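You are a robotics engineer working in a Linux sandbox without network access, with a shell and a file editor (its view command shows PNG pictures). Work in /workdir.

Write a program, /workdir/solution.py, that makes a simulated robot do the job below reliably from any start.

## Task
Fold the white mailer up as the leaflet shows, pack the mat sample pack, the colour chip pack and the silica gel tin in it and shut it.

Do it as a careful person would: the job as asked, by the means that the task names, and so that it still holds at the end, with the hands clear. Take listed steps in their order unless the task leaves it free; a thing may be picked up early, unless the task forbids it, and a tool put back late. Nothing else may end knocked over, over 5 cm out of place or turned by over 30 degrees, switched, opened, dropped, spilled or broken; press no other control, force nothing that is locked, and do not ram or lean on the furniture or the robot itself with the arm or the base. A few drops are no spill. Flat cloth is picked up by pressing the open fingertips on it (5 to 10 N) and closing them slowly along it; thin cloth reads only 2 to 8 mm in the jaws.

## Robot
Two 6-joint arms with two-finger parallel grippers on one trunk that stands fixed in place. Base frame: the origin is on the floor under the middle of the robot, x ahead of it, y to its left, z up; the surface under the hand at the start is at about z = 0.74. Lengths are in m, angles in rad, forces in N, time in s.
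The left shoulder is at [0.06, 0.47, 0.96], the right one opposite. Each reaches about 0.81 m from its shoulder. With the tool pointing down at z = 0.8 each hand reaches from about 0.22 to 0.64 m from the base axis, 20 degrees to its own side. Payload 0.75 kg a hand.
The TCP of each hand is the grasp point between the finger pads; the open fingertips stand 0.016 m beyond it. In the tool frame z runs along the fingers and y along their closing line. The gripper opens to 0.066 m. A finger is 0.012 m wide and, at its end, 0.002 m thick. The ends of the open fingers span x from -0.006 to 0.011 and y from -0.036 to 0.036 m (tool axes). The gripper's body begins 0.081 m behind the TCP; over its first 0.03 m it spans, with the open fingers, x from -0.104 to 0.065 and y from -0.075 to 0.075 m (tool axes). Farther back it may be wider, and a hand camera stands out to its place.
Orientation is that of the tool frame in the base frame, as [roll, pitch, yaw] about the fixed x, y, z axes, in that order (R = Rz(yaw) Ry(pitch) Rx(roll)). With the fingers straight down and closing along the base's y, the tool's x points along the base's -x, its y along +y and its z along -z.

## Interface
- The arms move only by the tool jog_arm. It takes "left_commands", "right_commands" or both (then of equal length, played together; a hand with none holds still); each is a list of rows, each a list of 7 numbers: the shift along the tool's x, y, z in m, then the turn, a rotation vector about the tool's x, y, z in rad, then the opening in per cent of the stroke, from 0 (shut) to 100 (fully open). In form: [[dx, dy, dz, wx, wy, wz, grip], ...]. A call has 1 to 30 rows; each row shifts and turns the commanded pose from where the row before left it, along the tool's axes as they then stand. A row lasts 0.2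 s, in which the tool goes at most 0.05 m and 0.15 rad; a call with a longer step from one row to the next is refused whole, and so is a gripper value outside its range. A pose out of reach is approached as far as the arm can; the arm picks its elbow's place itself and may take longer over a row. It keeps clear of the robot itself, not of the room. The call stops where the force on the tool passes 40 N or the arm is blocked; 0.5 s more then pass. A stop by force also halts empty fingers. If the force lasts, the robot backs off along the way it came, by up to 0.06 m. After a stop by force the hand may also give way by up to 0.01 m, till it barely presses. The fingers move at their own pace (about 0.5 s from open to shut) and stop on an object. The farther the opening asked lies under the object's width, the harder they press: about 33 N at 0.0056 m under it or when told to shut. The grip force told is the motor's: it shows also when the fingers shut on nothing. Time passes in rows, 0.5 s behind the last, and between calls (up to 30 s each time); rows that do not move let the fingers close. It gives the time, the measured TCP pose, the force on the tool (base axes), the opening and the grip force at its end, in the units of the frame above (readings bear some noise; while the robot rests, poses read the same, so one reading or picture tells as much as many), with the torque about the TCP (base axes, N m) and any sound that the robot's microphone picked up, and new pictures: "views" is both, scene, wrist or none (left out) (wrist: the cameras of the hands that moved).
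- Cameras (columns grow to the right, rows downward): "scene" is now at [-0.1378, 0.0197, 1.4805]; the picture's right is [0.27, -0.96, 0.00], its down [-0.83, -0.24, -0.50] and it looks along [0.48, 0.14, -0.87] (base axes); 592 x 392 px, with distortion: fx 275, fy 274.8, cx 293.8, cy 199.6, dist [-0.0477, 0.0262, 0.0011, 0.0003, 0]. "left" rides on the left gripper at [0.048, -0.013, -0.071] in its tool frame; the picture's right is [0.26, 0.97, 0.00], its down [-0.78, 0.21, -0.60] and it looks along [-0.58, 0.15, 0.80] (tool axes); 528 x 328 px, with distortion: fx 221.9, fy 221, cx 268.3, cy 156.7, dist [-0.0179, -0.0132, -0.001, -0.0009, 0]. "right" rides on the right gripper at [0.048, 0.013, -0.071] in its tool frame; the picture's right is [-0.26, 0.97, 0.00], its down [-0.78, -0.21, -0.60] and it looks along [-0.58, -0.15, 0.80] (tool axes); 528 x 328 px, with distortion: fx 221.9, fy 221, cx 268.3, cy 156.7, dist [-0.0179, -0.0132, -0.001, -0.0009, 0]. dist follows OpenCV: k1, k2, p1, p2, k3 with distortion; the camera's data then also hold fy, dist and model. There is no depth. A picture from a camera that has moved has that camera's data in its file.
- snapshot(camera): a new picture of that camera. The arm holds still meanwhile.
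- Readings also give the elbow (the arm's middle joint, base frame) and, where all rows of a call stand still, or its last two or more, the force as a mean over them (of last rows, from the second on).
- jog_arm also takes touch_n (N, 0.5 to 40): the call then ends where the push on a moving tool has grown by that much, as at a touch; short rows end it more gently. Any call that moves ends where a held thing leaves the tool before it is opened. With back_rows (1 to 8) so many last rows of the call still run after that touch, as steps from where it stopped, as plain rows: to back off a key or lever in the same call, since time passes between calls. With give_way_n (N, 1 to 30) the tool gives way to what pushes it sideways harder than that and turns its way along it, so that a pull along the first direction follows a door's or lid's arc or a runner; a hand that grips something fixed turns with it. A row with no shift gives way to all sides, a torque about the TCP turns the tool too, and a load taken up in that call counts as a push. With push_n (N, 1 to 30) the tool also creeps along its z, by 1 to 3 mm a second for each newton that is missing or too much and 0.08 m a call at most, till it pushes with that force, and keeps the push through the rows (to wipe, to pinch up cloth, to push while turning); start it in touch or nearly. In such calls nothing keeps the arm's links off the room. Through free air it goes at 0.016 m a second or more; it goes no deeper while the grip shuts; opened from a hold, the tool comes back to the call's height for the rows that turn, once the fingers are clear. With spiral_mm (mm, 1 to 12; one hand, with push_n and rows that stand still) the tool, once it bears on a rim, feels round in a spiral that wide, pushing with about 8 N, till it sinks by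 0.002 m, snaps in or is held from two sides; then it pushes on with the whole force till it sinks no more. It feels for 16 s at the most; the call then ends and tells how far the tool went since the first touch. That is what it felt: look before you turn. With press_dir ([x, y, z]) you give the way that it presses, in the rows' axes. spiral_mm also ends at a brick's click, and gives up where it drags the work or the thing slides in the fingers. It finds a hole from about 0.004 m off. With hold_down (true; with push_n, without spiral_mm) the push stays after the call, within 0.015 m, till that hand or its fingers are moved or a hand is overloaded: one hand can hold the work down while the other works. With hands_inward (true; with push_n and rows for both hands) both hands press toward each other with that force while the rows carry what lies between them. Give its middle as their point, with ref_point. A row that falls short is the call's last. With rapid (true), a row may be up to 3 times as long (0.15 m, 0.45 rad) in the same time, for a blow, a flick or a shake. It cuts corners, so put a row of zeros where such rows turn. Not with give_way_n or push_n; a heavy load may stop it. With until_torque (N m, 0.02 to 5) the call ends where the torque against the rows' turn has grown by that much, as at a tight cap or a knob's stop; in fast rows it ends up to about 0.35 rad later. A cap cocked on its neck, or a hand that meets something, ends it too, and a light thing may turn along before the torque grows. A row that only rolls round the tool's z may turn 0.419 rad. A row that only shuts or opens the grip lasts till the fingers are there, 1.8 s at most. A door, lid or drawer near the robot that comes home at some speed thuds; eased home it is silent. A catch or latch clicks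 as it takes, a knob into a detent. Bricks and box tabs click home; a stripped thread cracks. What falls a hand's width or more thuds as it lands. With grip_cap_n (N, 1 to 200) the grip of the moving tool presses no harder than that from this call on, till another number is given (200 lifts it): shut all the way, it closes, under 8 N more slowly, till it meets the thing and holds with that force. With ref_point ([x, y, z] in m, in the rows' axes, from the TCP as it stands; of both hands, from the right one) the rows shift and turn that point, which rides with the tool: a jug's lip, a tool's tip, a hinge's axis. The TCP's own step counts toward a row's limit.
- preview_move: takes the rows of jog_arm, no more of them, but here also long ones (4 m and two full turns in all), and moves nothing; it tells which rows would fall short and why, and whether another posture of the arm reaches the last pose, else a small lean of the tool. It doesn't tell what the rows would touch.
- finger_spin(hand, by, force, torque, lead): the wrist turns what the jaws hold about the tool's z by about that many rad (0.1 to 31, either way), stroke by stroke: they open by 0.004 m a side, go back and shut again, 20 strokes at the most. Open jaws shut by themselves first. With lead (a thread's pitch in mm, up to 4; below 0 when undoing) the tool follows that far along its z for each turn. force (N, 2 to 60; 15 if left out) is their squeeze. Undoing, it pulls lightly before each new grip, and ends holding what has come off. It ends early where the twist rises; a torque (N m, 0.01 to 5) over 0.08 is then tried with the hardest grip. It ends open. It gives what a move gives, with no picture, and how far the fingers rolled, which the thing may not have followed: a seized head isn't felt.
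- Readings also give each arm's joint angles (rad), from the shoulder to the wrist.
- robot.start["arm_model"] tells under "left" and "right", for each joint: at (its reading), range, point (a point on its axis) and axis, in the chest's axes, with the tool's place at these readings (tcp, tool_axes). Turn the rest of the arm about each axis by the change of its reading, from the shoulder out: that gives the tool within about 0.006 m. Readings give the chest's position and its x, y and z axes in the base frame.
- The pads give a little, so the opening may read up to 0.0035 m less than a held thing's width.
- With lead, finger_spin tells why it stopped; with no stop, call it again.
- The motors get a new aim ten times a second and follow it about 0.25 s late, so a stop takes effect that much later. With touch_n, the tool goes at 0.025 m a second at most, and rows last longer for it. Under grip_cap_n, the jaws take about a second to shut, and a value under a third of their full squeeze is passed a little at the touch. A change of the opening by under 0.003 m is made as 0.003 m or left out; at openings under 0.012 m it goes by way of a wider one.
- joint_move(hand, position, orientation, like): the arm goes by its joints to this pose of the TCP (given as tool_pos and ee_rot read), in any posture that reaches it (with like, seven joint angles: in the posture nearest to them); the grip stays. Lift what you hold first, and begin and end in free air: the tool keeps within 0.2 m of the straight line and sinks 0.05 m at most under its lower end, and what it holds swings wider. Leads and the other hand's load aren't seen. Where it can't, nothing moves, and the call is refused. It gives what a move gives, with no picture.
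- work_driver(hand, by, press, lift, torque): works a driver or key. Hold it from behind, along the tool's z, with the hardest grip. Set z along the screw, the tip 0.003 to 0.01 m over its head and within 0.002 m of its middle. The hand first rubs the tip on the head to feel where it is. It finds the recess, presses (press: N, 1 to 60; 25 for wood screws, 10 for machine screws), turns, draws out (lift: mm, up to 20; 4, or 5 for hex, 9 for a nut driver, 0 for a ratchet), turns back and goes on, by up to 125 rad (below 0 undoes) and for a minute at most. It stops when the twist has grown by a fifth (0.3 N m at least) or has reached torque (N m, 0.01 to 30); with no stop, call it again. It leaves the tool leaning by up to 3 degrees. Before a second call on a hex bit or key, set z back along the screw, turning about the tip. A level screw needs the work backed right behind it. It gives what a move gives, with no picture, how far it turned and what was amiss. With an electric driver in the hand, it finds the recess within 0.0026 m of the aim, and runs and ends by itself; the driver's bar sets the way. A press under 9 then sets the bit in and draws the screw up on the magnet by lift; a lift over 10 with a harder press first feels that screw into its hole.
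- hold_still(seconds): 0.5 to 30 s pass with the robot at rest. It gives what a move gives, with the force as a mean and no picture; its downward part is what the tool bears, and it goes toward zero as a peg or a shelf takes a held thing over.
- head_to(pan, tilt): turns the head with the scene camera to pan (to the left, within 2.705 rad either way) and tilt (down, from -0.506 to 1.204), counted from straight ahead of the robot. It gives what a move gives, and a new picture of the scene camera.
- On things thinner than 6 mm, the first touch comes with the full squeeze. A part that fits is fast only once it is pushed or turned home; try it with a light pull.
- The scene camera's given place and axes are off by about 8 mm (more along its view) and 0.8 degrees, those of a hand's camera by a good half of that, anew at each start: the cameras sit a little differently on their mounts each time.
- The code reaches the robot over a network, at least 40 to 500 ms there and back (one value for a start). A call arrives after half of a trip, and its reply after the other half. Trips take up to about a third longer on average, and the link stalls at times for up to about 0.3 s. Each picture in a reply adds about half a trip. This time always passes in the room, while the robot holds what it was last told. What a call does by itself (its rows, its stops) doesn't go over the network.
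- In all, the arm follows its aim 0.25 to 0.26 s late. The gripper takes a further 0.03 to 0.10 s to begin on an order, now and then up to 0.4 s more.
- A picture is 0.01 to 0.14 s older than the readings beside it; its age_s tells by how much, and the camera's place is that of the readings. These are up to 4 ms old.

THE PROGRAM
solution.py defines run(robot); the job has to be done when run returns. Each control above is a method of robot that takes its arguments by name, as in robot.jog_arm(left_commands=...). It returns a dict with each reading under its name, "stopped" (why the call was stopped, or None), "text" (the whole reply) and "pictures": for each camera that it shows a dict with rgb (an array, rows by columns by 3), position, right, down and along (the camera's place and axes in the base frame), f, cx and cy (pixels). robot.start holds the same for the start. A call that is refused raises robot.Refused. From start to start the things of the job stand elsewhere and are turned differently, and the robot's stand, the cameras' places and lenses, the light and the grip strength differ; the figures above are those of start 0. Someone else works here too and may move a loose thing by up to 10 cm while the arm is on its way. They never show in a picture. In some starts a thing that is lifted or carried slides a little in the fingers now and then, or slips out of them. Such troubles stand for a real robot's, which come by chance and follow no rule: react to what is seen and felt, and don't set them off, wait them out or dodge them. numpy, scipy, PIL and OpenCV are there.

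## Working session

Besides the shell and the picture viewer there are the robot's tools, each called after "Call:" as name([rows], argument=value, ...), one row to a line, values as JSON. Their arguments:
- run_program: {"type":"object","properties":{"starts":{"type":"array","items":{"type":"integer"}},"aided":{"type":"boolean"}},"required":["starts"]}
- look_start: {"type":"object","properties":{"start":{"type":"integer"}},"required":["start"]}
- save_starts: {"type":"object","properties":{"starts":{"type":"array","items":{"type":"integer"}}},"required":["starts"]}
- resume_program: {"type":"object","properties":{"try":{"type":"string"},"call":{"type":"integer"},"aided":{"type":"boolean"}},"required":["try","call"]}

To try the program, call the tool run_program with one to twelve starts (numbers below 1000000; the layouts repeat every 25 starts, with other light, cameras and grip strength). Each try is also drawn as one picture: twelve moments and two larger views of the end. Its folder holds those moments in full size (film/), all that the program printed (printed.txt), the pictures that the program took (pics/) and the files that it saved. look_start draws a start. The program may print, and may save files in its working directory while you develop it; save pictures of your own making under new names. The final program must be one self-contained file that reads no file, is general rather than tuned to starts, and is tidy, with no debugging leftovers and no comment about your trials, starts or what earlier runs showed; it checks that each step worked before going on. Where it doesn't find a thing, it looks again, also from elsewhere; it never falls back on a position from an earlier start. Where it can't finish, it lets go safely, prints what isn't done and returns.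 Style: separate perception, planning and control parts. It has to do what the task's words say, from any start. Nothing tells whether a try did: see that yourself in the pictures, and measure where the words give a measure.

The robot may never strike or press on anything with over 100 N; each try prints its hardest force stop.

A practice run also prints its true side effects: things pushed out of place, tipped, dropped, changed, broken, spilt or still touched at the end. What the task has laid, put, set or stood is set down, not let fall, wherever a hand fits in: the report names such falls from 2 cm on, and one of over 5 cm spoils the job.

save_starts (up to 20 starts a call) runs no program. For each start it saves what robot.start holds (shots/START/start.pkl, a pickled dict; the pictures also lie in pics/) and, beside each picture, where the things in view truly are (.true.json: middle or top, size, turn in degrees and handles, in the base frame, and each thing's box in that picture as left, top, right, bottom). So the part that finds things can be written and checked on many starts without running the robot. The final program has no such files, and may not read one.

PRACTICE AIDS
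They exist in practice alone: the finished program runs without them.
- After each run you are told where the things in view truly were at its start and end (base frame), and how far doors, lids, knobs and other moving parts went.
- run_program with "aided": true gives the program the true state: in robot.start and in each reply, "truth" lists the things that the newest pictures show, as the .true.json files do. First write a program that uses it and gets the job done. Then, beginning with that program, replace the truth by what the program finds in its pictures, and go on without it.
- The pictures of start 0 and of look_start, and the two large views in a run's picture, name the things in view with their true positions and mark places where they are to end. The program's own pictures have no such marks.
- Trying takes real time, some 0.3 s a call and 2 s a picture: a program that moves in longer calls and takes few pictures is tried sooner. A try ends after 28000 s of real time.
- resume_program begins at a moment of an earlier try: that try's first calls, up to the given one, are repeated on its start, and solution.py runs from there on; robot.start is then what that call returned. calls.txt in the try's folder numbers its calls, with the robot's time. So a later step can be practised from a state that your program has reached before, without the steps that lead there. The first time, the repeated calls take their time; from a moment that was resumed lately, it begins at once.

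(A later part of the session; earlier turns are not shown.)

```bash
cd /workdir; cat src/d_planning.py
```

```text
# ======================================================================================
# Planning
# ======================================================================================

def parked(hand):
    return Goal([0.27, 0.42 * SIDE[hand], 0.98], pointing(-25 * SIDE[hand], 85))


def choose_bend(hand, goals):
    """The wrist's bend with which a path can be followed, and the room that it leaves to the limits."""
    steps = goals[:1] + [between(a, b, share) for a, b in zip(goals, goals[1:]) for share in spaced(
        0, 1, 1 / max(1, np.linalg.norm(b.tip - a.tip) / 0.02, np.linalg.norm(turn_of(a.axes.T @ b.axes)) / 0.08))]
    best = (1, -1.0)
    for bend in (1, -1):
        qs = [posture(hand, step.tip, step.axes, bend) for step in steps]
        if all(q is not None for q in qs) and np.abs(np.diff(qs, axis=0)).max(initial=0) < 0.9:
            qs = np.array(qs)
            room = min(np.min(qs - Q_MIN), np.min(Q_MAX - qs), np.abs(qs[:, 4]).min())
            best = max(best, (bend, room if bend > 0 else 0.15 * room), key=lambda option: option[1])
    return best


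def hand_cloud(hand, tip, axes, opening):
    return tip + np.vstack([box_points(*box, 0.025) for box in hand_boxes(hand, opening)]) @ axes.T


LEAN = 0.25         # the leaflet leans back by at least this part of the height


def leaflet_cloud(bounds):
    return np.array([[x + LEAN * height, y, TABLE + height]
                     for x, y in bounds[::2] if x < 0.85 for height in np.arange(0, 0.28, 0.03)]).reshape(-1, 3)


class Travel:
    """Plans joint moves that keep a hand clear of some points, the table and the robot's deck."""

    MARGIN = 0.03
    DECK = (0.215, 0.835)         # the deck ends at this x, and this is its top

    def __init__(self, hand, opening, obstacles, load=0.0):
        self.hand, self.obstacles, self.boxes = hand, obstacles, hand_boxes(hand, opening)
        if load:
            self.boxes = np.vstack([self.boxes, [[(-load, -0.03, -0.012), (load, 0.03, 0.008)]]])
        self.corners = np.vstack([box_points(*box, 1.0) for box in self.boxes])

    def clearance(self, tip, axes, floor=TABLE + 0.012):
        corners, points = tip + self.corners @ axes.T, (self.obstacles - tip) @ axes
        points = points[np.linalg.norm(points - [0, 0, -0.1], axis=1) < 0.19][:, None]
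        apart = np.maximum(self.boxes[:, 0] - points, points - self.boxes[:, 1])
        apart = np.linalg.norm(np.maximum(apart, 0), axis=2) + np.minimum(apart.max(2), 0)
        return min(apart.min(initial=1.0), corners[:, 2].min() - floor,
                   np.maximum(corners[:, 0] - self.DECK[0], corners[:, 2] - self.DECK[1]).min())

    def risk(self, start, end):
        """The cost of one move between two postures: one, and more for coming close or swinging wide."""
        shares = np.r_[0, spaced(0, 1, 0.09 / max(np.abs(end - start)[:3].max() * 2, np.abs(end - start).max(), 0.3))]
        poses = [forward(self.hand, start + share * (end - start)) for share in shares]
        places = np.array([place for place, _ in poses])
        astray = np.linalg.norm(places - places[0] - shares[:, None] * (places[-1] - places[0]), axis=1).max()
        if astray > 0.17 or places[:, 2].min() < min(places[0, 2], places[-1, 2]) - 0.04:
            return 1e4
        gaps = np.array([self.clearance(place + axes @ TIP, axes) for place, axes in poses])
        wanted = np.clip(min(gaps[0], gaps[-1]) - 0.002, 0.015, self.MARGIN)
        return 1 + np.sum(np.maximum(wanted - gaps, 0) ** 2) / (5 * MM) ** 2

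    def around(self, goal, bend):
        """Stations near a goal, farther from the work, each with its posture and the risk between the two."""
        side, home = SIDE[self.hand], posture(self.hand, goal.tip, goal.axes, bend)
        stations = []
        for shift in ((0, 0, 0.07), (0, 0.08 * side, 0.05), (-0.02, 0.03 * side, 0.15), (-0.04, 0.14 * side, 0.14),
                      (-0.08, 0.08 * side, 0.22)):
            station = goal.but(shift)
            q = posture(self.hand, station.tip, station.axes, bend)
            if home is not None and q is not None:
                stations.append(([(station, bend)], q, self.risk(home, q)))
        return stations

    def plan(self, joints, goal, bend, detour=False):
        """Goals with their wrist bends that lead from a posture to a goal; with detour, by the parking place."""
        end, rest = posture(self.hand, goal.tip, goal.axes, bend), parked(self.hand)
        if end is None:
            raise Trouble(f'the {self.hand} hand does not reach {np.round(goal.tip, 3)}')
        if not detour and self.risk(joints, end) < 1.5:
            return [(goal, bend)]
        place, axes = forward(self.hand, joints)
        exits = [([], joints, 0.0)] + self.around(Goal(place + axes @ TIP, axes), np.copysign(1, joints[4]))
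        entries = [([], end, 0.0)] + self.around(goal, bend)
        middle = posture(self.hand, rest.tip, rest.axes)
        out, into = (min([(risk + self.risk(q, middle), legs) for legs, q, risk in stations], key=lambda o: o[0])
                     for stations in (exits, entries))
        best = (out[0] + into[0], out[1] + [(rest, 1)] + into[1])
        for (first, start, risk), (last, stop, more) in [(a, b) for a in exits for b in entries if not detour]:
            if risk + more + 1 < best[0]:
                best = min(best, (risk + more + self.risk(start, stop), first + last), key=lambda option: option[0])
        return best[1] + [(goal, bend)]


def viewpoint(hand, target, swing, elevation, roll, distance):
    """A goal from which the hand's camera looks at a target, or as near to it as is in reach."""
    side = SIDE[hand]
    axes = pointing(bearing(hand, target) + swing * side, elevation, roll * side)
    eye = target - distance * axes @ [-0.577, 0.153 * side, 0.802]
    tip = eye + axes @ (TIP - [0.048, -0.013 * side, -0.071])
    tip[2] = max(tip[2], TABLE + 0.09)
    for _ in range(20):
        q = posture(hand, tip, axes)
        if q is not None and q[2] > 0.45 and q[4] > 0.25:
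            return Goal(tip, axes)
        tip[:2] += 0.015 * unit(shoulder(hand)[:2] - tip[:2])
    return None


def finger_ends(axes, opening, sides=(1, -1)):
    """Corners of the fingers' ends, from the point between them."""
    return np.array([[x * MM, side * (opening / 2 + y * MM), 0.0]
                     for side in sides for x in (-5.5, 5.5) for y in (0, 2.6)]) @ axes.T


def finger_toward(axes, direction):
    """The side of the finger that lies farther in a direction."""
    return np.sign(axes[:, 1] @ direction)


def touching(point, normal, axes, opening=0.0, sides=(1, -1)):
    """A goal with the ends of these fingers on the surface through a point."""
    ends = finger_ends(axes, opening, sides)
    middle = ends.mean(0)
    return Goal(point - middle - normal * np.min((ends - middle) @ normal), axes, opening)


def pressing(point, axes, opening=0.0):
    """Goals that set the fingertips on a level surface."""
    return [touching(point + UP * height * MM, UP, axes, opening) for height in (30, 5, -1.5)]


# ------------------------------------------------------------------------- working a crease

MARK, HAND_AT = {1: '+', -1: '-'}, {1: 'right', -1: 'left'}
OVERBENT = 151                  # the fold from which a wall springs back to upright
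CREASE_STRENGTH = 1.15          # N m for each metre of crease while it gives
CREASE_LENGTH = {'front': 189, 'back': 189, 'lid': 175, 'tuck': 165, 'front ear': 57, 'back ear': 57,
                 'wing': 92, 'outer': 107, 'top': 99, 'inner': 99}


def crease_torque(name):
    return CREASE_STRENGTH * CREASE_LENGTH[name.rstrip('+-')] * MM


def resting(fold):
    """The fold to which a crease springs back after it was held there."""
    return 0.595 * fold


def outer_normal(shape, name):
    return -shape.frame(name)[1][:, 2]


def push_on(shape, name, point, crease):
    """The force square on a panel's outer face that makes a crease give."""
    inward = -outer_normal(shape, name)
    panel = PANELS[crease]
    lever = np.cross(point - shape.at(panel.pivot, crease), inward) @ shape.frame(crease)[1] @ panel.axis
    return inward * crease_torque(crease) / max(lever, 0.025)


def on_face(shape, name, place, axes, opening=0.0, sides=(1, -1)):
    """A goal with fingertips behind a place on a panel's outer face, and the fingers just touching the panel."""
    normal = outer_normal(shape, name)
    goal = touching(shape.at([*place, 0], name), normal, axes, opening, sides)
    rim = (shape.at(np.c_[RIMS[name][0], np.zeros(len(RIMS[name][0]))], name) - goal.tip) @ axes / MM
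    gap, half = 0.0, opening / 2 / MM
    for side in sides:
        faces = np.array([[0, 0, 1], [0, 0, -1], [-1, 0, 0.34], [1, 0, 0.21], [0, side, 0.41], [0, -side, -0.085]])
        depths = [0, 97, 5.5, 5.5, half + 2.6, -half] - rim @ faces.T
        rates = faces @ (normal @ axes) + 1e-9
        leaving = np.min(np.where(rates < 0, -depths / rates, np.inf), 1)
        entering = np.max(np.where(rates > 0, -depths / rates, -np.inf), 1)
        gap = np.max(leaving[entering < leaving], initial=gap)
    return goal.but(normal * gap * MM)


def pinching(foot, outward, upright, tilt, span):
    """A goal with one fingertip at foot and the other that far outward, raised by tilt degrees."""
    axes = turn(np.cross(outward, UP) * np.radians(tilt)) @ upright
    return Goal(foot + axes[:, 1] * finger_toward(axes, outward) * span / 2, axes, span)


def blend(*keys, step=7.0):
    """Rows of numbers that lead through the key rows, their first number in small steps."""
    keys = np.array(keys, float)
    return np.vstack([keys[:1]] + [a + share * (b - a) for a, b in zip(keys, keys[1:])
                                   for share in spaced(0, 1, step / max(abs(b[0] - a[0]), 1e-6))[:, None]])


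def sided(box, s, azimuth, elevation, roll, lean=0.0):
    """Tool axes for work on the + side, or their mirror image for the - side, leaning away from the lid."""
    return turn(box.axes[:, 0] * np.radians(lean)) @ box.tool(90 + s * (azimuth - 90), elevation, s * roll)


class Stroke:
    """A fingertip's way while it bends a crease: goals with the folds that they are to bring about."""

    def __init__(self, hand, crease, away):
        self.hand, self.crease, self.away = hand, crease, away
        self.folds, self.goals = [], []

    def add(self, shape, name, goal, crease=None, squeeze=0.0):
        """Append a goal; its push grows over the first degrees to what makes the crease give."""
        self.folds.append(shape.folds[self.crease])
        share = min(1.0, (self.folds[-1] - self.folds[0]) / 25)
        if name in ('front', 'back'):       # folded this far, a wall has to bend its ears back as well
            share += np.interp(self.folds[-1], (134, 144), (0, 2))
        along = shape.frame(name)[1] @ PANELS[name].outward
        self.goals.append(goal.but(push=0.85 * share * push_on(shape, name, goal.tip, crease or self.crease)
                                   - squeeze * along))

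    def way_in(self):
        first = self.goals[0].but(push=np.zeros(3))
        return [first.but(self.away + UP * 0.07), first.but(self.away + UP * 0.015), first.but(self.away), first]

    def way_back(self):
        """Back along the way until the flap has sprung back."""
        rest = resting(self.folds[-1])
        return [goal.but(push=goal.push * np.clip((fold - rest) / (self.folds[-1] - rest), 0, 1))
                for fold, goal in zip(self.folds[::-1], self.goals[::-1]) if fold > rest - 22][1::2]


def stretch(keys, start, end, step=7.0):
    """Rows for folds from start to end, the other numbers read off between the key rows."""
    keys, folds = np.array(keys, float), np.r_[start, spaced(start, end, step)]
    return np.column_stack([folds] + [np.interp(folds, keys[:, 0], column) for column in keys.T[1:]])


def flap_stroke(box, s, crease, name, keys, start, end, away, squeeze=0.0):
    """Bend a crease by the outer face of a panel, with the finger that lies on that side.

    Each key row gives a fold, the place on the panel, the tool's azimuth, elevation and roll, and the opening.
    """
    stroke = Stroke(HAND_AT[s], crease, box.axes @ np.multiply(away, [s, 1, 1]) * MM)
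    for fold, x, y, azimuth, elevation, roll, opening in stretch(keys, start, end):
        shape, axes = box.folded({crease: fold}), sided(box, s, azimuth, elevation, roll)
        side = finger_toward(axes, outer_normal(shape, name))
        goal = on_face(shape, name, (s * x, y), axes, opening * MM, [side] if opening else (1, -1))
        stroke.add(shape, name, goal, crease, squeeze * np.clip((55 - fold) / 20, 0, 1))
    return stroke


def front_stroke(box, start, end, x=40):
    keys = ((10, x, -108, 92, 68, -90, 66), (30, x, -102, 95, 66, -90, 66), (60, x, -100, 100, 64, -90, 45),
            (95, x, -100, 105, 62, -90, 38))
    return flap_stroke(box, 1, 'front', 'front', keys, start, end, (0, -18, 0), 5.0)


def back_stroke(box, start, end):
    """Raise the back wall by the lid, with the fingers astride its wing."""
    keys = ((9, 72, 178, 165, 30, 70, 66), (20, 72, 178, 170, 24, 60, 66), (35, 72, 178, 180, 18, 58, 66),
            (50, 72, 178, 188, 16, 45, 66), (75, 68, 180, 200, 26, 20, 66), (100, 60, 182, 205, 34, 5, 66),
            (149, 60, 182, 205, 36, 0, 66))
    return flap_stroke(box, 1, 'back', 'lid', keys, start, end, (85, 0, 0))


def back_press(box, start):
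    """Lay the back wall over by the lid, which is too weak a lever for more; then slide down onto it and press."""
    keys = ((66, 78, 168, 185, 20, 90), (85, 72, 170, 195, 27, 90), (128, 64, 168, 205, 48, 80),
            (135, 60, 104, 205, 55, 75))
    stroke = Stroke('right', 'back', box.axes @ [0.045, 0.018, 0])
    for fold, x, y, *tool in stretch(keys, start, OVERBENT, 3.5):
        shape, name = box.folded({'back': fold}), 'lid' if y > PANELS['lid'].pivot[1] else 'back'
        stroke.add(shape, name, on_face(shape, name, (x, y), box.tool(*tool)), 'back')
        if fold > 128:
            stroke.goals[-1].push = -UP * 1.75 * np.linalg.norm(stroke.goals[-1].push)
    return stroke


def ear_stroke(box, wall, s):
    name = wall + ' ear' + MARK[s]
    keys = {'front': ((0, 130, -76, 168, 46, 0, 0), (140, 130, -76, 166, 45, 0, 0)),
            'back': ((0, 132, 74, 182, 41, -125, 0), (60, 130, 76, 168, 45, -100, 0),
                     (140, 130, 76, 166, 39, -100, 0))}[wall]
    return flap_stroke(box, s, name, name, keys, min(box.folds[name], 60) - 12, 142, (30, 5 * np.sign(keys[0][2]), 0))


def side_names(s):
    return [name + MARK[s] for name in ('outer', 'top', 'inner')]


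def raising_stroke(box, s):
    """Scoop a side wall up with the outer finger."""
    outer, top, inner = side_names(s)
    stroke, bent = Stroke(HAND_AT[s], outer, box.axes @ [0.02 * s, 0, 0]), box.folds[inner]
    for _, *folds, depth, elevation, roll, lean, opening in blend(
            (0, 0, 0, bent, 0.4 * bent, 67, -70, 2, 60), (25, 12, 6, max(bent, 27), 14, 66, -72, 6, 60),
            (100, 90, 8, 29, 22, 65, -78, 10, 50)):
        shape, axes = box.folded(dict(zip((outer, top, inner), folds))), sided(box, s, 180, elevation, roll, lean)
        goal = on_face(shape, inner, ((224.7 - depth) * s, 0), axes, opening * MM,
                       [finger_toward(axes, s * box.axes[:, 0])])
        stroke.add(shape, inner, goal, outer, 3.5 * np.clip(2 - folds[0] / 15, 0, 1))
    return stroke


def rolling_stroke(box, s):
    """Push a raised side wall over and down with the inner finger, while the outer one backs it.

    The finger starts close to the narrow top panel, so that its crease gives before the inner wall's.
    """
    names, outward = side_names(s), s * box.axes[:, 0]
    rest = [box.folds[name] for name in names]
    stroke = Stroke(HAND_AT[s], names[0], 0.02 * outer_normal(box, names[2]))
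    for _, *folds, reach, elevation, roll, slack, force in blend(
            (0, *rest, 11, 62, -52, 25, 0), (40, 89, rest[1] + 3, rest[2] + 4, 8, 62, -70, 15, 2),
            (65, 91, 25, 32, 7, 64, -76, 10, 12), (125, 90, 90, 40, 8, 68, -84, 8, 12),
            (150, 90, 90, 58, 28, 79, -90, 5, 4), (170, 90, 86, 75, 42, 91, -90, 4, 3)):
        shape = box.folded(dict(zip(names, np.maximum(folds, rest))))
        axes = sided(box, s, 180, elevation, roll, 12)
        side = finger_toward(axes, -outward)
        pusher = on_face(shape, names[2], ((166.2 + reach) * s, 0), axes, 0.0, [side]).tip
        across, normal = -side * axes[:, 1], outer_normal(shape, names[0])
        room = (shape.at([130 * s, 0, 0], names[0]) - pusher) @ normal + slack * MM
        opening = np.clip(room / max(across @ normal, 0.1), 0.013, STROKE)
        stroke.add(shape, names[2], Goal(pusher + across * opening / 2, axes, opening), names[2])
        stroke.goals[-1].push = -force * outer_normal(shape, names[2])
    return stroke


def holding(shape, name, place, heading, flip, opening=0.0, tilt=0.0):
    """A goal with the fingertips on both faces of a panel, pointing along it; heading is counted from its X."""
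    frame = shape.frame(name)[1] @ rot_z(np.radians(heading)) @ rot_y(np.radians(tilt))
    axes = np.column_stack([flip * frame[:, 1], flip * frame[:, 2], frame[:, 0]])
    return Goal(shape.at([*place, CARD / 2], name), axes, opening)


# ------------------------------------------------------------------------ shutting the lid

def on_lid(box, fold, opening=0.0):
    """A grip on the lid, across its wing."""
    return holding(box.folded({'lid': fold}), 'lid', (74, 186), 180, 1, opening)


def on_wing(box, s, lid, wing, opening=0.0):
    shape = box.folded({'lid': lid, 'wing+': wing, 'wing-': wing})
    return holding(shape, 'wing' + MARK[s], (112 * s, 184), -90 - 9 * s, s, opening, -3)


def on_tuck(box, lid, tuck, opening=0.0):
    return holding(box.folded({'lid': lid, 'tuck': tuck}), 'tuck', (68, 245), 192, -1, opening)


def over_corner(shape, on_flap, hover, slack):
    """A goal with one fingertip on the tuck flap and the other on the lid, astride the crease between them."""
    crease, slant = PANELS['tuck'].pivot[1], np.radians(20)
    flap, lid = shape.at([10, crease + on_flap, -slack], 'tuck'), shape.at([10, crease - 24, -hover], 'lid')
    across = unit(flap - lid)
    square = np.cross(across, shape.axes[:, 0])
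    square *= -np.sign(square[2])
    along = turn(-across * slant) @ square
    return Goal((flap + lid) / 2 - square * 5.5 * MM * np.sin(slant),
                np.column_stack([np.cross(across, along), across, along]), np.linalg.norm(flap - lid))


def shutting_goals(box):
    """Curl the tuck flap in with one finger while the other brings the lid down, then guide it home."""
    lid, tuck, goals = box.folds['lid'], box.folds['tuck'], []
    for _, *folds, on_flap, hover, slack, inward, downward in blend(
            (0, lid, tuck, 38, 5, 0, 0, 0), (30, lid + 6, max(tuck, 80), 37, 4, 0, 3, 0),
            (55, max(lid + 7, 52), 105, 34, 1, 0, 5, 1), (66, max(lid + 8, 57), 117, 32, 0, 0, 5.5, 2),
            (76, 67, 114, 31, 0, 0, 5, 3), (84, 73, 103, 28, 0, 10, 1, 5), (100, 88, 92, 25, 0, 18, 0, 7), step=4):
        shape = box.folded(dict(zip(('lid', 'tuck'), folds)))
        push = -inward * outer_normal(shape, 'tuck') - downward * outer_normal(shape, 'lid')
        goals.append(over_corner(shape, on_flap, hover, slack).but(push=push))
    return goals


# ----------------------------------------------------------------------- carrying a pack

def gripping(pack, half_turns, lean):
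    """A goal with the open fingertips beside a pack's long sides, leaning along its length."""
    axes = pointing(np.degrees(pack.yaw) + 180 * half_turns, 90 - lean)
    return Goal(pack.origin + UP * (6 + 5 * np.sin(np.radians(abs(lean)))) * MM, axes, STROKE)


def grip_room(travel, goal):
    """The room that a grip leaves to the arm's limits; below zero if it cannot be taken."""
    bend, room = choose_bend(travel.hand, [goal.but(UP * 0.08), goal])
    if bend < 0 or min(travel.clearance(goal.tip + UP * height, goal.axes, 0) for height in (0, 0.04)) < 2 * MM:
        return -1.0
    return min(room, 0.35)


def plan_carry(travel, pack, target, steepest):
    """The lean and the half turns of grips on a pack and at its target: the most upright that leave room."""
    best, free = (0.02, None), Travel(travel.hand, STROKE, np.zeros((0, 3)))
    for lean in range(-steepest, steepest + 1, 10):
        rooms = [max((grip_room(around, gripping(place, half_turns, lean)), half_turns) for half_turns in (0, 1))
                 for around, place in ((travel, pack), (free, target))]
        merit = min(rooms[0][0], rooms[1][0]) * (1 - abs(lean) / 100)
        if merit > best[0]:
            best = (merit, (lean, rooms[0][1], rooms[1][1]))
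    return best[1]


def plan_drag(travel, pack):
    """Goals that set the fingertips on a pack, and a shift that takes it toward easy reach; or None."""
    way = np.array([0.4, 0.36 * SIDE[travel.hand], TABLE]) - pack.origin
    way *= min(1.0, 0.08 / np.linalg.norm(way))
    spot, best = pack.origin + UP * pack.size[2] + 0.01 * unit(way), (0.02, None)
    for swing, elevation, roll in product(range(-150, 181, 30), (75, 60, 45), (0, 180)):
        path = pressing(spot, pointing(bearing(travel.hand, spot) + swing, elevation, roll))
        room = min(grip_room(travel, path[-1]), choose_bend(travel.hand, [*path, path[-1].but(way)])[1])
        best = max(best, (room * elevation / 75, (path, way)), key=lambda option: option[0])
    return best[1]


def work_area(poses):
    """Points that the packs have to keep clear of: where the blank passes, and where the hands go low."""
    low = np.vstack([box_points((0.27, -0.28), (0.68, 0.28), 0.015), box_points((0.48, -0.32), (0.68, -0.28), 0.015)])
    return np.vstack([np.c_[low, np.full(len(low), TABLE)]] + [pose.cloud() for pose in poses])


def crowds(pack, other):
    """Whether a pack leaves no room for the other, or for the fingers that will grip it."""
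    fingers = other.origin + box_points((-0.015, -0.05, 0), (0.015, 0.05, 0), 0.01) @ other.axes.T
    return pack.gap(np.vstack([other.cloud(0.01), fingers])) < 0.012


def parking_places(pack, hand, others, area):
    """Places for a pack beside the work, the handiest first."""
    places = [pack.placed(x, y * SIDE[hand], 0.0)
              for x, y in product(np.arange(0.31, 0.56, 0.03), (0.335, 0.37, 0.405, 0.44, 0.475))]
    places = [place for place in places if place.gap(area) > 0.02
              and not any(crowds(place, other) or crowds(other, place) for other in others)]
    handy = np.array([{MAT: 0.43, CHIPS: 0.34, TIN: 0.49}[pack.name], 0.37 * SIDE[hand], TABLE])
    return sorted(places, key=lambda place: np.linalg.norm(place.origin - handy))


# ------------------------------------------------------------------ sliding the flat blank

BENCH = Mailer(0.415, 0.0, -np.pi / 2)      # where the mailer is worked on: lid away from the robot
NEAREST = 0.365                             # no nearer than this can its front flap be pinched
BALANCE = np.array([0.0, 70.0, 0.0])        # the blank is turned about this place


def kept_back(mailer, bounds):
    """The mailer drawn toward the robot as far as it takes to stay clear of the leaflet."""
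    x, y, z = mailer.cloud().T
    overlap = np.max(x + 8 * MM - LEAN * (z - TABLE) - np.interp(y, bounds[:, 1], bounds[:, 0]))
    return mailer.placed(mailer.x - max(overlap, 0), mailer.y, mailer.yaw)


def bench_for(box, bounds):
    """Where a mailer of this shape is to stand."""
    places = [kept_back(box.placed(BENCH.x, y, BENCH.yaw), bounds) for y in (0.0, 0.025, -0.025)]
    place = next((place for place in places if place.x > NEAREST + 0.01), max(places, key=lambda place: place.x))
    return place.placed(max(place.x, NEAREST), place.y, place.yaw)


def slide_poses(box, target, bounds):
    """The mailer's poses on the way to a target. A long turn is made in front of the robot."""
    swing, start, end = wrap(target.yaw - box.yaw), box.at(BALANCE), target.at(BALANCE)
    poses = []
    for share in np.linspace(0, 1, 13 + int(abs(swing) * 4)):
        yaw, middle = box.yaw + share * swing, start + share * (end - start)
        poses.append(box.placed(*(middle - rot_z(yaw) @ BALANCE * MM)[:2], yaw))
    return poses[:1] + [kept_back(pose, bounds) for pose in poses[1:-1]] + poses[-1:]


def lies_flat(box, place):
    """Whether fingertips at a place of the blank would bear on card that lies on the table."""
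    flat = [PANELS[name] for name in PANELS if np.abs(box.face(name)[:, 2] - TABLE).max() < 7 * MM]
    probes = place[:2] + box_points((-7, -7), (7, 7), 14)
    return np.all(np.max([panel.depth(probes) for panel in flat], 0) > -0.5)


def plan_slide(poses):
    """A place on the blank for each hand's fingertips, their axes, and the poses as far as they take it."""
    tools = {hand: pointing(-85 * SIDE[hand], 66) for hand in SIDE}
    best = (1, 0.0, None)
    for middle in (0, 35, 70):
        for angle in np.radians(np.arange(0, 360, 10)):
            arm = (115 if middle == 0 else 98) * np.array([np.cos(angle), np.sin(angle), 0])
            places = {hand: [0, middle, CARD] + SIDE[hand] * arm for hand in SIDE}
            count, squareness = 0, np.inf
            for pose in poses if all(lies_flat(poses[0], place) for place in places.values()) else ():
                tips = {hand: pose.at(places[hand]) for hand in SIDE}
                apart = (tips['left'][1] - tips['right'][1]) / np.linalg.norm(2 * arm * MM)
                if apart < 0.76 or any(tip[0] < 0.275 or posture(hand, tip, tools[hand]) is None
                                       for hand, tip in tips.items()):
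                    break
                count, squareness = count + 1, min(squareness, apart)
            best = max(best, (count, squareness + middle * 5e-4, places), key=lambda option: option[:2])
    if best[0] < 2:
        raise Trouble('the mailer lies out of reach')
    return best[2], tools, poses[:best[0]]
```

```bash
cd /workdir; cat src/c_control.py; cat src/a_geometry.py
```

```text
# ======================================================================================
# Control
# ======================================================================================

GIVE = np.array([11, 2.6, 2.5, 12, 4, 30]) * 1e-3         # rad by which a joint yields to 1 N m
STICK = np.array([2.2, 3.2, 2.2, 2.4, 2.8, 2.2]) * 1e-3   # rad by which friction holds it back
GRIND = np.array([0, 1.25, 1.1, 0, 0, 0]) * 1e-3          # and how that grows per N m of load


def weight_torques(hand, q):
    _, tool, axes, points = linkage(hand, q)
    base, elbow, wrist = points[0], points[2], points[3]
    masses = np.array([0.79, 0.32, 0.41, 0.115, 0.65])
    centres = np.array([base + 0.72 * (elbow - base), elbow + 0.35 * (wrist - elbow),
                        elbow + 0.85 * (wrist - elbow), wrist + 0.047 * tool[:, 2],
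                        wrist + 0.1 * tool[:, 2] - 0.015 * tool[:, 0]])
    moments = np.cross(centres[None] - points[:, None], -9.81 * UP) * masses[None, :, None]
    return np.sum(np.einsum('jmk,jk->jm', moments, axes) * np.triu(np.ones((6, 5)), -1), 1)


class Goal:
    """Where the fingertips are to be, how far apart (None: as they are), and how they push."""

    def __init__(self, tip, axes, opening=None, push=(0.0, 0.0, 0.0)):
        self.tip, self.axes = np.array(tip, float), axes
        self.opening, self.push = opening, np.array(push, float)

    def but(self, shift=(0.0, 0.0, 0.0), **changes):
        values = dict(tip=self.tip + shift, axes=self.axes, opening=self.opening, push=self.push)
        return Goal(**(values | changes))


class Arm:
    """One arm's state, and the commands that make up for its sag, friction and offsets."""

    def __init__(self, hand, calibration):
        self.hand, self.calibration = hand, calibration
        self.goal = self.command = self.aim = None
        self.drag, self.effort, self.trim, self.bend = np.zeros(6), np.zeros(6), np.zeros(6), 1

    def read(self, reply):
        self.tcp = np.array(reply[self.hand + '_tool_pos'], float)
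        self.tool = Rotation.from_euler('xyz', reply[self.hand + '_ee_rot']).as_matrix()
        self.opening, self.force = reply[self.hand + '_opening'], np.array(reply[self.hand + '_contact_force'])
        self.torque = np.array(reply[self.hand + '_torque'])
        coarse = np.delete(reply[self.hand + '_joint angles'], 2)
        fine = inverse(self.hand, self.tcp, self.tool, np.copysign(1, coarse[4]))
        self.q = fine if fine is not None and np.abs(fine - coarse).max() < 0.012 else coarse

    @property
    def joints(self):
        return self.q + self.calibration.offsets[self.hand]

    @property
    def pose(self):
        """The fingertips' measured place and the tool's axes."""
        tcp, axes = forward(self.hand, self.joints)
        return tcp + axes @ TIP, axes

    def start_over(self):
        """After a stop the commanded pose is the measured one."""
        self.command, self.aim = (self.tcp, self.tool), self.joints
        self.goal = Goal(*self.pose, self.goal.opening)

    def seat(self, picture):
        """The camera's given pose in the tool frame."""
        place, axes = given_pose(picture)
        return self.tool.T @ (place - self.tcp), self.tool.T @ axes

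    def solve(self, goal):
        q = posture(self.hand, goal.tip, goal.axes, self.bend)
        if q is None:
            raise Trouble(f'the {self.hand} hand does not reach {np.round(goal.tip, 3)}')
        return q

    def order(self, q, push):
        """The joint command that brings the arm from its last aim to rest at q, pushing so."""
        tcp, tool, axes, points = linkage(self.hand, q)
        effort = np.cross(axes, tcp + tool @ TIP - points) @ push
        load = weight_torques(self.hand, q) - effort
        self.drag = np.clip(self.drag + (q - self.aim + GIVE * (effort - self.effort)) / 0.002, -1, 1)
        self.aim, self.effort = q, effort
        return (q - self.calibration.offsets[self.hand] + self.trim - GIVE * load
                + self.drag * (STICK + GRIND * np.abs(load)))

    def row_to(self, goal):
        """The jog row to a near goal. What exceeds a row's limits is left to the next one."""
        place, axes = forward(self.hand, self.order(self.solve(goal), goal.push))
        shift, twist = self.command[1].T @ (place - self.command[0]), turn_of(self.command[1].T @ axes)
        share = min(1.0, 0.049 / (np.linalg.norm(shift) + 1e-9), 0.148 / (np.linalg.norm(twist) + 1e-9))
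        shift, twist = shift * share, twist * share
        self.command = self.command[0] + self.command[1] @ shift, self.command[1] @ turn(twist)
        self.goal = goal
        return [*map(float, shift), *map(float, twist), float(np.clip(100 * goal.opening / STROKE, 0, 100))]


def between(start, end, share):
    return Goal(start.tip + share * (end.tip - start.tip),
                start.axes @ turn(share * turn_of(start.axes.T @ end.axes)),
                end.opening, start.push + share * (end.push - start.push))


class Refusal(Trouble):
    """The robot did not take a call, and nothing has moved."""


class Slip(Trouble):
    """What the jaws were closed on has given way or left them."""


class Hands:
    """Moves the two arms in true coordinates and takes the pictures."""

    def __init__(self, robot):
        self.robot, self.calibration = robot, Calibration()
        self.arms = {hand: Arm(hand, self.calibration) for hand in SIDE}
        self.clicks = 0
        self.take(robot.start)

    def take(self, reply):
        if 'left_tool_pos' in reply:
            for arm in self.arms.values():
                arm.read(reply)
        self.clicks += reply.get('text', '').count('click')
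        return reply

    def call(self, control, **arguments):
        try:
            return self.take(getattr(self.robot, control)(**arguments))
        except self.robot.Refused as refusal:
            raise Refusal(f'{control} was refused: {refusal}') from None

    def jump(self, hand, goal, bend):
        """Go through free air by the joints. This also makes the commanded pose known."""
        arm = self.arms[hand]
        arm.aim, arm.trim, arm.bend = arm.joints, np.zeros(6), bend
        q = arm.order(arm.solve(goal), goal.push)
        place, axes = forward(hand, q)
        reply = self.call('joint_move', hand=hand, position=place.tolist(), like=np.insert(q, 2, 0.0).tolist(),
                          orientation=Rotation.from_matrix(axes).as_euler('xyz').tolist())
        arm.command, arm.goal = (place, axes), goal.but(opening=arm.goal.opening if arm.goal else STROKE)
        self.check(reply, [hand])

    def check(self, reply, moved):
        if reply['stopped'] or 'approached as far' in reply['text']:
            for hand in SIDE:
                if hand in moved or hand + ' hand' in (reply['stopped'] or ''):
                    self.arms[hand].start_over()
            kind = Slip if 'left the tool' in (reply['stopped'] or '') else Trouble
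            raise kind(f'a move ended early: {reply["stopped"] or "out of reach"}')

    def move(self, paths, pace=0.025, **options):
        """Follow lists of goals on straight lines, both hands in step; pace is in metres a row."""
        last = {hand: self.arms[hand].goal for hand in paths}
        steps = {hand: [] for hand in paths}
        for index in range(max(map(len, paths.values()))):
            ends = {hand: path[min(index, len(path) - 1)] for hand, path in paths.items()}
            ends = {hand: end.but(opening=last[hand].opening) if end.opening is None else end
                    for hand, end in ends.items()}
            length = max(max(np.linalg.norm(end.tip - last[hand].tip) / pace,
                             np.linalg.norm(turn_of(last[hand].axes.T @ end.axes)) / min(0.11, 8 * pace),
                             np.linalg.norm(end.push - last[hand].push) / 4) for hand, end in ends.items())
            for hand, end in ends.items():
                steps[hand] += [between(last[hand], end, share) for share in spaced(0, 1, 1 / max(length, 1))]
            last = ends
        for hand, goals in steps.items():
            postures = [self.arms[hand].aim] + [self.arms[hand].solve(goal) for goal in goals]
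            if np.abs(np.diff(postures, axis=0)).max() > 0.9:
                raise Trouble(f'the {hand} wrist would have to turn over')
        rows = {hand: [self.arms[hand].row_to(goal) for goal in goals] for hand, goals in steps.items()}
        for first in range(0, len(next(iter(rows.values()))), 30):
            reply = self.call('jog_arm', **{hand + '_commands': rows[hand][first:first + 30] for hand in rows},
                              **options)
            self.check(reply, rows)

    def go(self, hand, *goals, **options):
        self.move({hand: list(goals)}, **options)

    def work(self, hand, *goals, **options):
        """Go to goals, also if the card gives way between the jaws."""
        for goal in goals:
            for _ in range(3):
                try:
                    self.go(hand, goal, goal, goal, **options)
                    break
                except Slip:
                    pass

    def settle(self, hand, within=1.0 * MM):
        """In free air, trim the joints' commands until the fingertips rest at their goal."""
        arm = self.arms[hand]
        for _ in range(3):
            if np.linalg.norm(arm.pose[0] - arm.goal.tip) < within:
                break
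            arm.trim = arm.trim + 0.8 * np.clip(arm.aim - arm.joints, -0.015, 0.015)
            self.go(hand, arm.goal)

    def wait(self, seconds):
        self.call('hold_still', seconds=seconds)

    def picture(self, camera):
        return self.call('snapshot', camera=camera)['pictures'][camera]

    def look(self, hand):
        arm, picture = self.arms[hand], self.picture(hand)
        return self.calibration.view(hand, picture, arm.q, arm.seat(picture))

    def look_from_head(self, pan, tilt):
        return View(self.call('head_to', pan=pan, tilt=tilt)['pictures']['scene'])
"""Fold a roll-end mailer from its flat blank, pack three things in it and shut it.

Parts: geometry (arms and mailer), perception, control, planning and the job itself.
Lengths are in metres and angles in radians, except in the mailer's own frame, where
places are given in millimetres and folds in degrees.
"""
import copy
from collections import Counter
from contextlib import suppress
from functools import partial
from itertools import product

import cv2
import numpy as np
from scipy import fft
from scipy.ndimage import gaussian_filter, map_coordinates, median_filter
from scipy.optimize import least_squares
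from scipy.spatial.transform import Rotation

# ======================================================================================
# Geometry
# ======================================================================================

MM = 0.001
TABLE = 0.74
UP = np.array([0.0, 0.0, 1.0])
SIDE = {'left': 1.0, 'right': -1.0}
OTHER = {'left': 'right', 'right': 'left'}


class Trouble(Exception):
    """A step cannot be done as planned."""


def rot_x(angle):
    c, s = np.cos(angle), np.sin(angle)
    return np.array([[1, 0, 0], [0, c, -s], [0, s, c]])


def rot_y(angle):
    c, s = np.cos(angle), np.sin(angle)
    return np.array([[c, 0, s], [0, 1, 0], [-s, 0, c]])


def rot_z(angle):
    c, s = np.cos(angle), np.sin(angle)
    return np.array([[c, -s, 0], [s, c, 0], [0, 0, 1]])


def turn(vector):
    """The rotation matrix of a rotation vector."""
    return cv2.Rodrigues(np.array(vector, float))[0]


def turn_of(matrix):
    return Rotation.from_matrix(matrix).as_rotvec()


def unit(vectors):
    vectors = np.asarray(vectors, float)
    return vectors / np.maximum(np.linalg.norm(vectors, axis=-1, keepdims=True), 1e-12)


def wrap(angle):
    return (angle + np.pi) % (2 * np.pi) - np.pi


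def spaced(start, end, step):
    """Even values from start (left out) to end, at most one step apart."""
    return np.linspace(start, end, max(1, int(np.ceil(abs(end - start) / step))) + 1)[1:]


# ------------------------------------------------------------------------------ the arms

Q_MIN = np.array([-3.0, -1.78, 0.1, -2.95, -1.75, -2.95])
Q_MAX = np.array([3.0, 1.18, 3.05, 2.95, 2.12, 2.95])
UPPER_ARM, FOREARM, HAND = np.array([0.05955, 0.0, 0.3]), 0.3, 0.1998
FLANGE = np.array([[0, 0, 1.0], [0, 1.0, 0], [-1.0, 0, 0]])
TIP = np.array([3.7, 0.0, 15.5]) * MM        # middle between the fingers' ends, from the TCP
STROKE = 66 * MM


def shoulder(hand):
    return np.array([0.06, 0.47 * SIDE[hand], 0.96])


def linkage(hand, q):
    """TCP, tool axes, and each joint's axis with a point on it."""
    mirror, base = -SIDE[hand], shoulder(hand)
    waist = rot_z(mirror * q[0])
    upper = waist @ rot_y(q[1])
    elbow = base + upper @ UPPER_ARM
    fore = upper @ rot_y(q[2] - np.pi / 2)
    wrist = elbow + fore[:, 0] * FOREARM
    rolled = fore @ rot_x(mirror * q[3])
    bent = rolled @ rot_y(q[4])
    axes = np.array([mirror * UP, waist[:, 1], waist[:, 1], mirror * fore[:, 0], rolled[:, 1],
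                     mirror * bent[:, 0]])
    return (wrist + bent[:, 0] * HAND, bent @ rot_x(mirror * q[5]) @ FLANGE, axes,
            np.array([base, base, elbow, wrist, wrist, wrist]))


def forward(hand, q):
    return linkage(hand, q)[:2]


def inverse(hand, tcp, axes, bend=1):
    """Joint angles for a tool pose, or None beyond the reach; bend is the sign of the wrist's bend."""
    mirror = -SIDE[hand]
    wrist = tcp - axes[:, 2] * HAND - shoulder(hand)
    out, far, upper = np.hypot(*wrist[:2]), np.linalg.norm(wrist), np.linalg.norm(UPPER_ARM)
    cosine = (upper ** 2 + far ** 2 - FOREARM ** 2) / (2 * upper * far)
    if abs(cosine) >= 1:
        return None
    rise = np.arctan2(wrist[2], out) + np.arccos(cosine)
    q1 = mirror * np.arctan2(wrist[1], wrist[0])
    q2 = np.arctan2(UPPER_ARM[2], UPPER_ARM[0]) - rise
    q3 = np.pi / 2 - q2 - np.arctan2(wrist[2] - upper * np.sin(rise), out - upper * np.cos(rise))
    rest = (rot_z(mirror * q1) @ rot_y(q2 + q3 - np.pi / 2)).T @ axes @ FLANGE.T
    return np.array([q1, q2, q3, mirror * np.arctan2(bend * rest[1, 0], -bend * rest[2, 0]),
                     bend * np.arccos(np.clip(rest[0, 0], -1, 1)),
                     mirror * np.arctan2(bend * rest[0, 1], bend * rest[0, 2])])


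def posture(hand, tip, axes, bend=1):
    """Joint angles for a pose of the fingertips, within range and with the wrist not straight, or None."""
    q = inverse(hand, tip - axes @ TIP, axes, bend)
    return q if q is not None and np.all(q > Q_MIN) and np.all(q < Q_MAX) and abs(q[4]) > 0.13 else None


def pointing(azimuth, elevation, roll=0.0):
    """Tool axes, from degrees. Without roll the fingers close level and the camera hangs below."""
    azimuth, elevation, roll = np.radians([azimuth, elevation, roll])
    return rot_z(azimuth) @ rot_y(elevation) @ rot_x(roll) @ FLANGE


def bearing(hand, point):
    """Azimuth in degrees from a hand's shoulder to a point."""
    way = np.asarray(point)[:2] - shoulder(hand)[:2]
    return np.degrees(np.arctan2(way[1], way[0]))


def finger_corners(opening, side, length=35.0):
    """Corners of one finger in the tool frame: four at its end, then four farther back."""
    part = length / 35.0
    rings = ((0.0, (-1.1, 8.6), (0.0, 0.94)),
             (length, (-1.1 - 12.0 * part, 8.6 + 7.3 * part), (3.0 * part, 0.94 + 14.6 * part)))
    return np.array([[x * MM, side * (opening / 2 + y * MM), TIP[2] - back * MM]
                     for back, xs, ys in rings for x in xs for y in ys])


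def hand_boxes(hand, opening):
    """Lowest and highest corners of boxes round a hand, in its tool's axes and from its fingertips."""
    half, eye = opening / 2 / MM, -13 * SIDE[hand]
    return np.array([[(-14, -half - 14, -12), (16, half + 14, 16)], [(-29, -half - 27, -81), (25, half + 27, -12)],
                     [(-30, -76, -104), (24, 76, -76)], [(24, eye - 14, -102), (65, eye + 14, -72)],
                     [(-112, -24, -135), (10, 24, -83)], [(-32, -32, -220), (32, 32, -132)]]) * MM - TIP


def box_points(low, high, step):
    """Points all through a box, its corners among them."""
    return np.stack(np.meshgrid(*[np.r_[a, spaced(a, b, step)] for a, b in zip(low, high)]), -1).reshape(-1, len(low))


# ---------------------------------------------------------------------------- the mailer
# Its frame: X along the base's long side, Y toward the lid, Z up from the table.

CARD = 3.0


class Panel:
    """A rigid piece of the blank: its outline when flat, and the crease that it hangs on."""

    def __init__(self, parent, crease, outward, outline):
        self.parent = parent
        self.outward = np.array([*outward, 0.0])
        self.pivot = self.outward * crease + UP * CARD / 2
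        self.axis = np.cross(self.outward, UP)
        outline = np.array(outline, float)
        area = np.sum(outline[:, 0] * np.roll(outline[:, 1], -1) - outline[:, 1] * np.roll(outline[:, 0], -1))
        self.outline = outline if area > 0 else outline[::-1]
        sides = unit(np.roll(self.outline, -1, 0) - self.outline)
        self.inward = np.c_[-sides[:, 1], sides[:, 0]]
        grid = box_points(outline.min(0), outline.max(0), 14)
        grid = np.vstack([outline, grid[self.depth(grid) > -2]])
        self.points = np.c_[grid, np.full(len(grid), CARD / 2)]

    def depth(self, places):
        """How far places lie within the outline; below zero they lie outside."""
        return np.min(places @ self.inward.T - np.sum(self.outline * self.inward, 1), -1)


def cut_blank():
    """The panels by name, parents first. A name ends in + or - for the side of X."""
    def both_sides(half):
        return half + [(-x, y) for x, y in reversed(half)]

    def band(x0, x1, y0, y1):
        return [(x0, -y0), (x1, -y1), (x1, y1), (x0, y0)]

    panels = {
        'base': Panel(None, 0, (0, 1), both_sides([(98, -52.5), (98, 52.5)])),
        'front': Panel('base', 52.5, (0, -1), both_sides([(94.5, -52.5), (94.5, -112.7)])),
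        'back': Panel('base', 52.5, (0, 1), both_sides([(94.5, 52.5), (94.5, 113.5)])),
        'lid': Panel('back', 113.5, (0, 1), both_sides([(87.3, 113.5), (87.3, 214.8)])),
        'tuck': Panel('lid', 214.8, (0, 1), both_sides([(82.4, 214.8), (82.4, 246), (79.5, 257),
                                                        (71.4, 265), (60.4, 268)])),
    }
    ear = [(94.7, 54.5), (140, 55.5), (142.7, 58), (142.7, 95.7), (117.5, 110), (94.7, 111.3)]
    wing = [(87.3, 115.5), (100, 118.5), (112, 127.5), (125, 141), (138.5, 158.5), (138, 189.5), (87.3, 207.3)]
    for mark, s in (('+', 1), ('-', -1)):
        for name, parent, crease, outline in (
                ('front ear', 'front', 94.7, [(x, -y) for x, y in ear]),
                ('back ear', 'back', 94.7, ear),
                ('wing', 'lid', 87.3, wing),
                ('outer', 'base', 98.2, band(98.2, 159.4, 53.8, 53.8)),
                ('top', 'outer' + mark, 159.4, band(159.4, 166.2, 49.7, 49.5)),
                ('inner', 'top' + mark, 166.2, band(166.2, 224.7, 49.5, 47))):
            panels[name + mark] = Panel(parent, crease, (s, 0), [(s * x, y) for x, y in outline])
    return panels


PANELS = cut_blank()


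class Mailer:
    """Where the mailer stands and how far each crease is folded."""

    def __init__(self, x, y, yaw, folds=None):
        self.x, self.y, self.yaw = x, y, yaw
        self.folds = {name: 0.0 for name in PANELS if name != 'base'} | (folds or {})
        self.origin, self.axes = np.array([x, y, TABLE]), rot_z(yaw)
        self._frames = {'base': (self.origin, self.axes)}

    def folded(self, folds):
        return Mailer(self.x, self.y, self.yaw, self.folds | folds)

    def placed(self, x, y, yaw):
        return Mailer(x, y, yaw, self.folds)

    def frame(self, name):
        """Origin and axes of the flat blank's frame as this panel carries it."""
        if name not in self._frames:
            panel = PANELS[name]
            origin, axes = self.frame(panel.parent)
            swing = turn(panel.axis * np.radians(self.folds[name]))
            self._frames[name] = origin + axes @ (panel.pivot - swing @ panel.pivot) * MM, axes @ swing
        return self._frames[name]

    def frames(self):
        """The origins and axes of all panels."""
        return tuple(map(np.array, zip(*map(self.frame, PANELS))))

    def at(self, places, name='base'):
        """Robot coordinates of places given on a panel of the flat blank."""
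        origin, axes = self.frame(name)
        return origin + np.asarray(places, float) @ axes.T * MM

    def local(self, points, name='base'):
        origin, axes = self.frame(name)
        return (np.asarray(points) - origin) @ axes / MM

    def face(self, name, height=CARD):
        outline = PANELS[name].outline
        return self.at(np.c_[outline, np.full(len(outline), height)], name)

    def cloud(self):
        return np.vstack([self.at(panel.points, name) for name, panel in PANELS.items()])

    def away_from(self, other):
        """How far it stands from another's place, and by how many degrees it is turned against it."""
        return np.linalg.norm(self.origin - other.origin), abs(np.degrees(wrap(self.yaw - other.yaw)))

    def tool(self, azimuth, elevation, roll=0.0):
        """Tool axes with the azimuth counted from the mailer's X."""
        return self.axes @ pointing(azimuth, elevation, roll)


# ------------------------------------------------------------------------ the things to pack

MAT, CHIPS, TIN = 'mat sample pack', 'colour chip pack', 'silica gel tin'
PACK_SIZES = {MAT: (130, 55, 16), CHIPS: (100, 50, 16), TIN: (65, 40, 16)}


class Pack:
    """A box-shaped thing that lies flat, its underside at the height floor, its length along yaw."""

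    def __init__(self, name, x, y, yaw, floor=TABLE):
        self.name, self.x, self.y, self.yaw, self.floor = name, x, y, yaw, floor
        self.size = np.array(PACK_SIZES[name]) * MM
        self.origin, self.axes = np.array([x, y, floor]), rot_z(yaw)

    def placed(self, x, y, yaw):
        return Pack(self.name, x, y, yaw, self.floor)

    def cloud(self, step=1.0):
        half = self.size * [0.5, 0.5, 0]
        return self.origin + box_points(-half, self.size - half, step) @ self.axes.T

    def gap(self, points):
        """How far the nearest of some points is from it, seen from above."""
        beyond = np.abs((points - self.origin) @ self.axes[:, :2]) - self.size[:2] / 2
        return np.linalg.norm(np.maximum(beyond, 0), axis=1).min()
```

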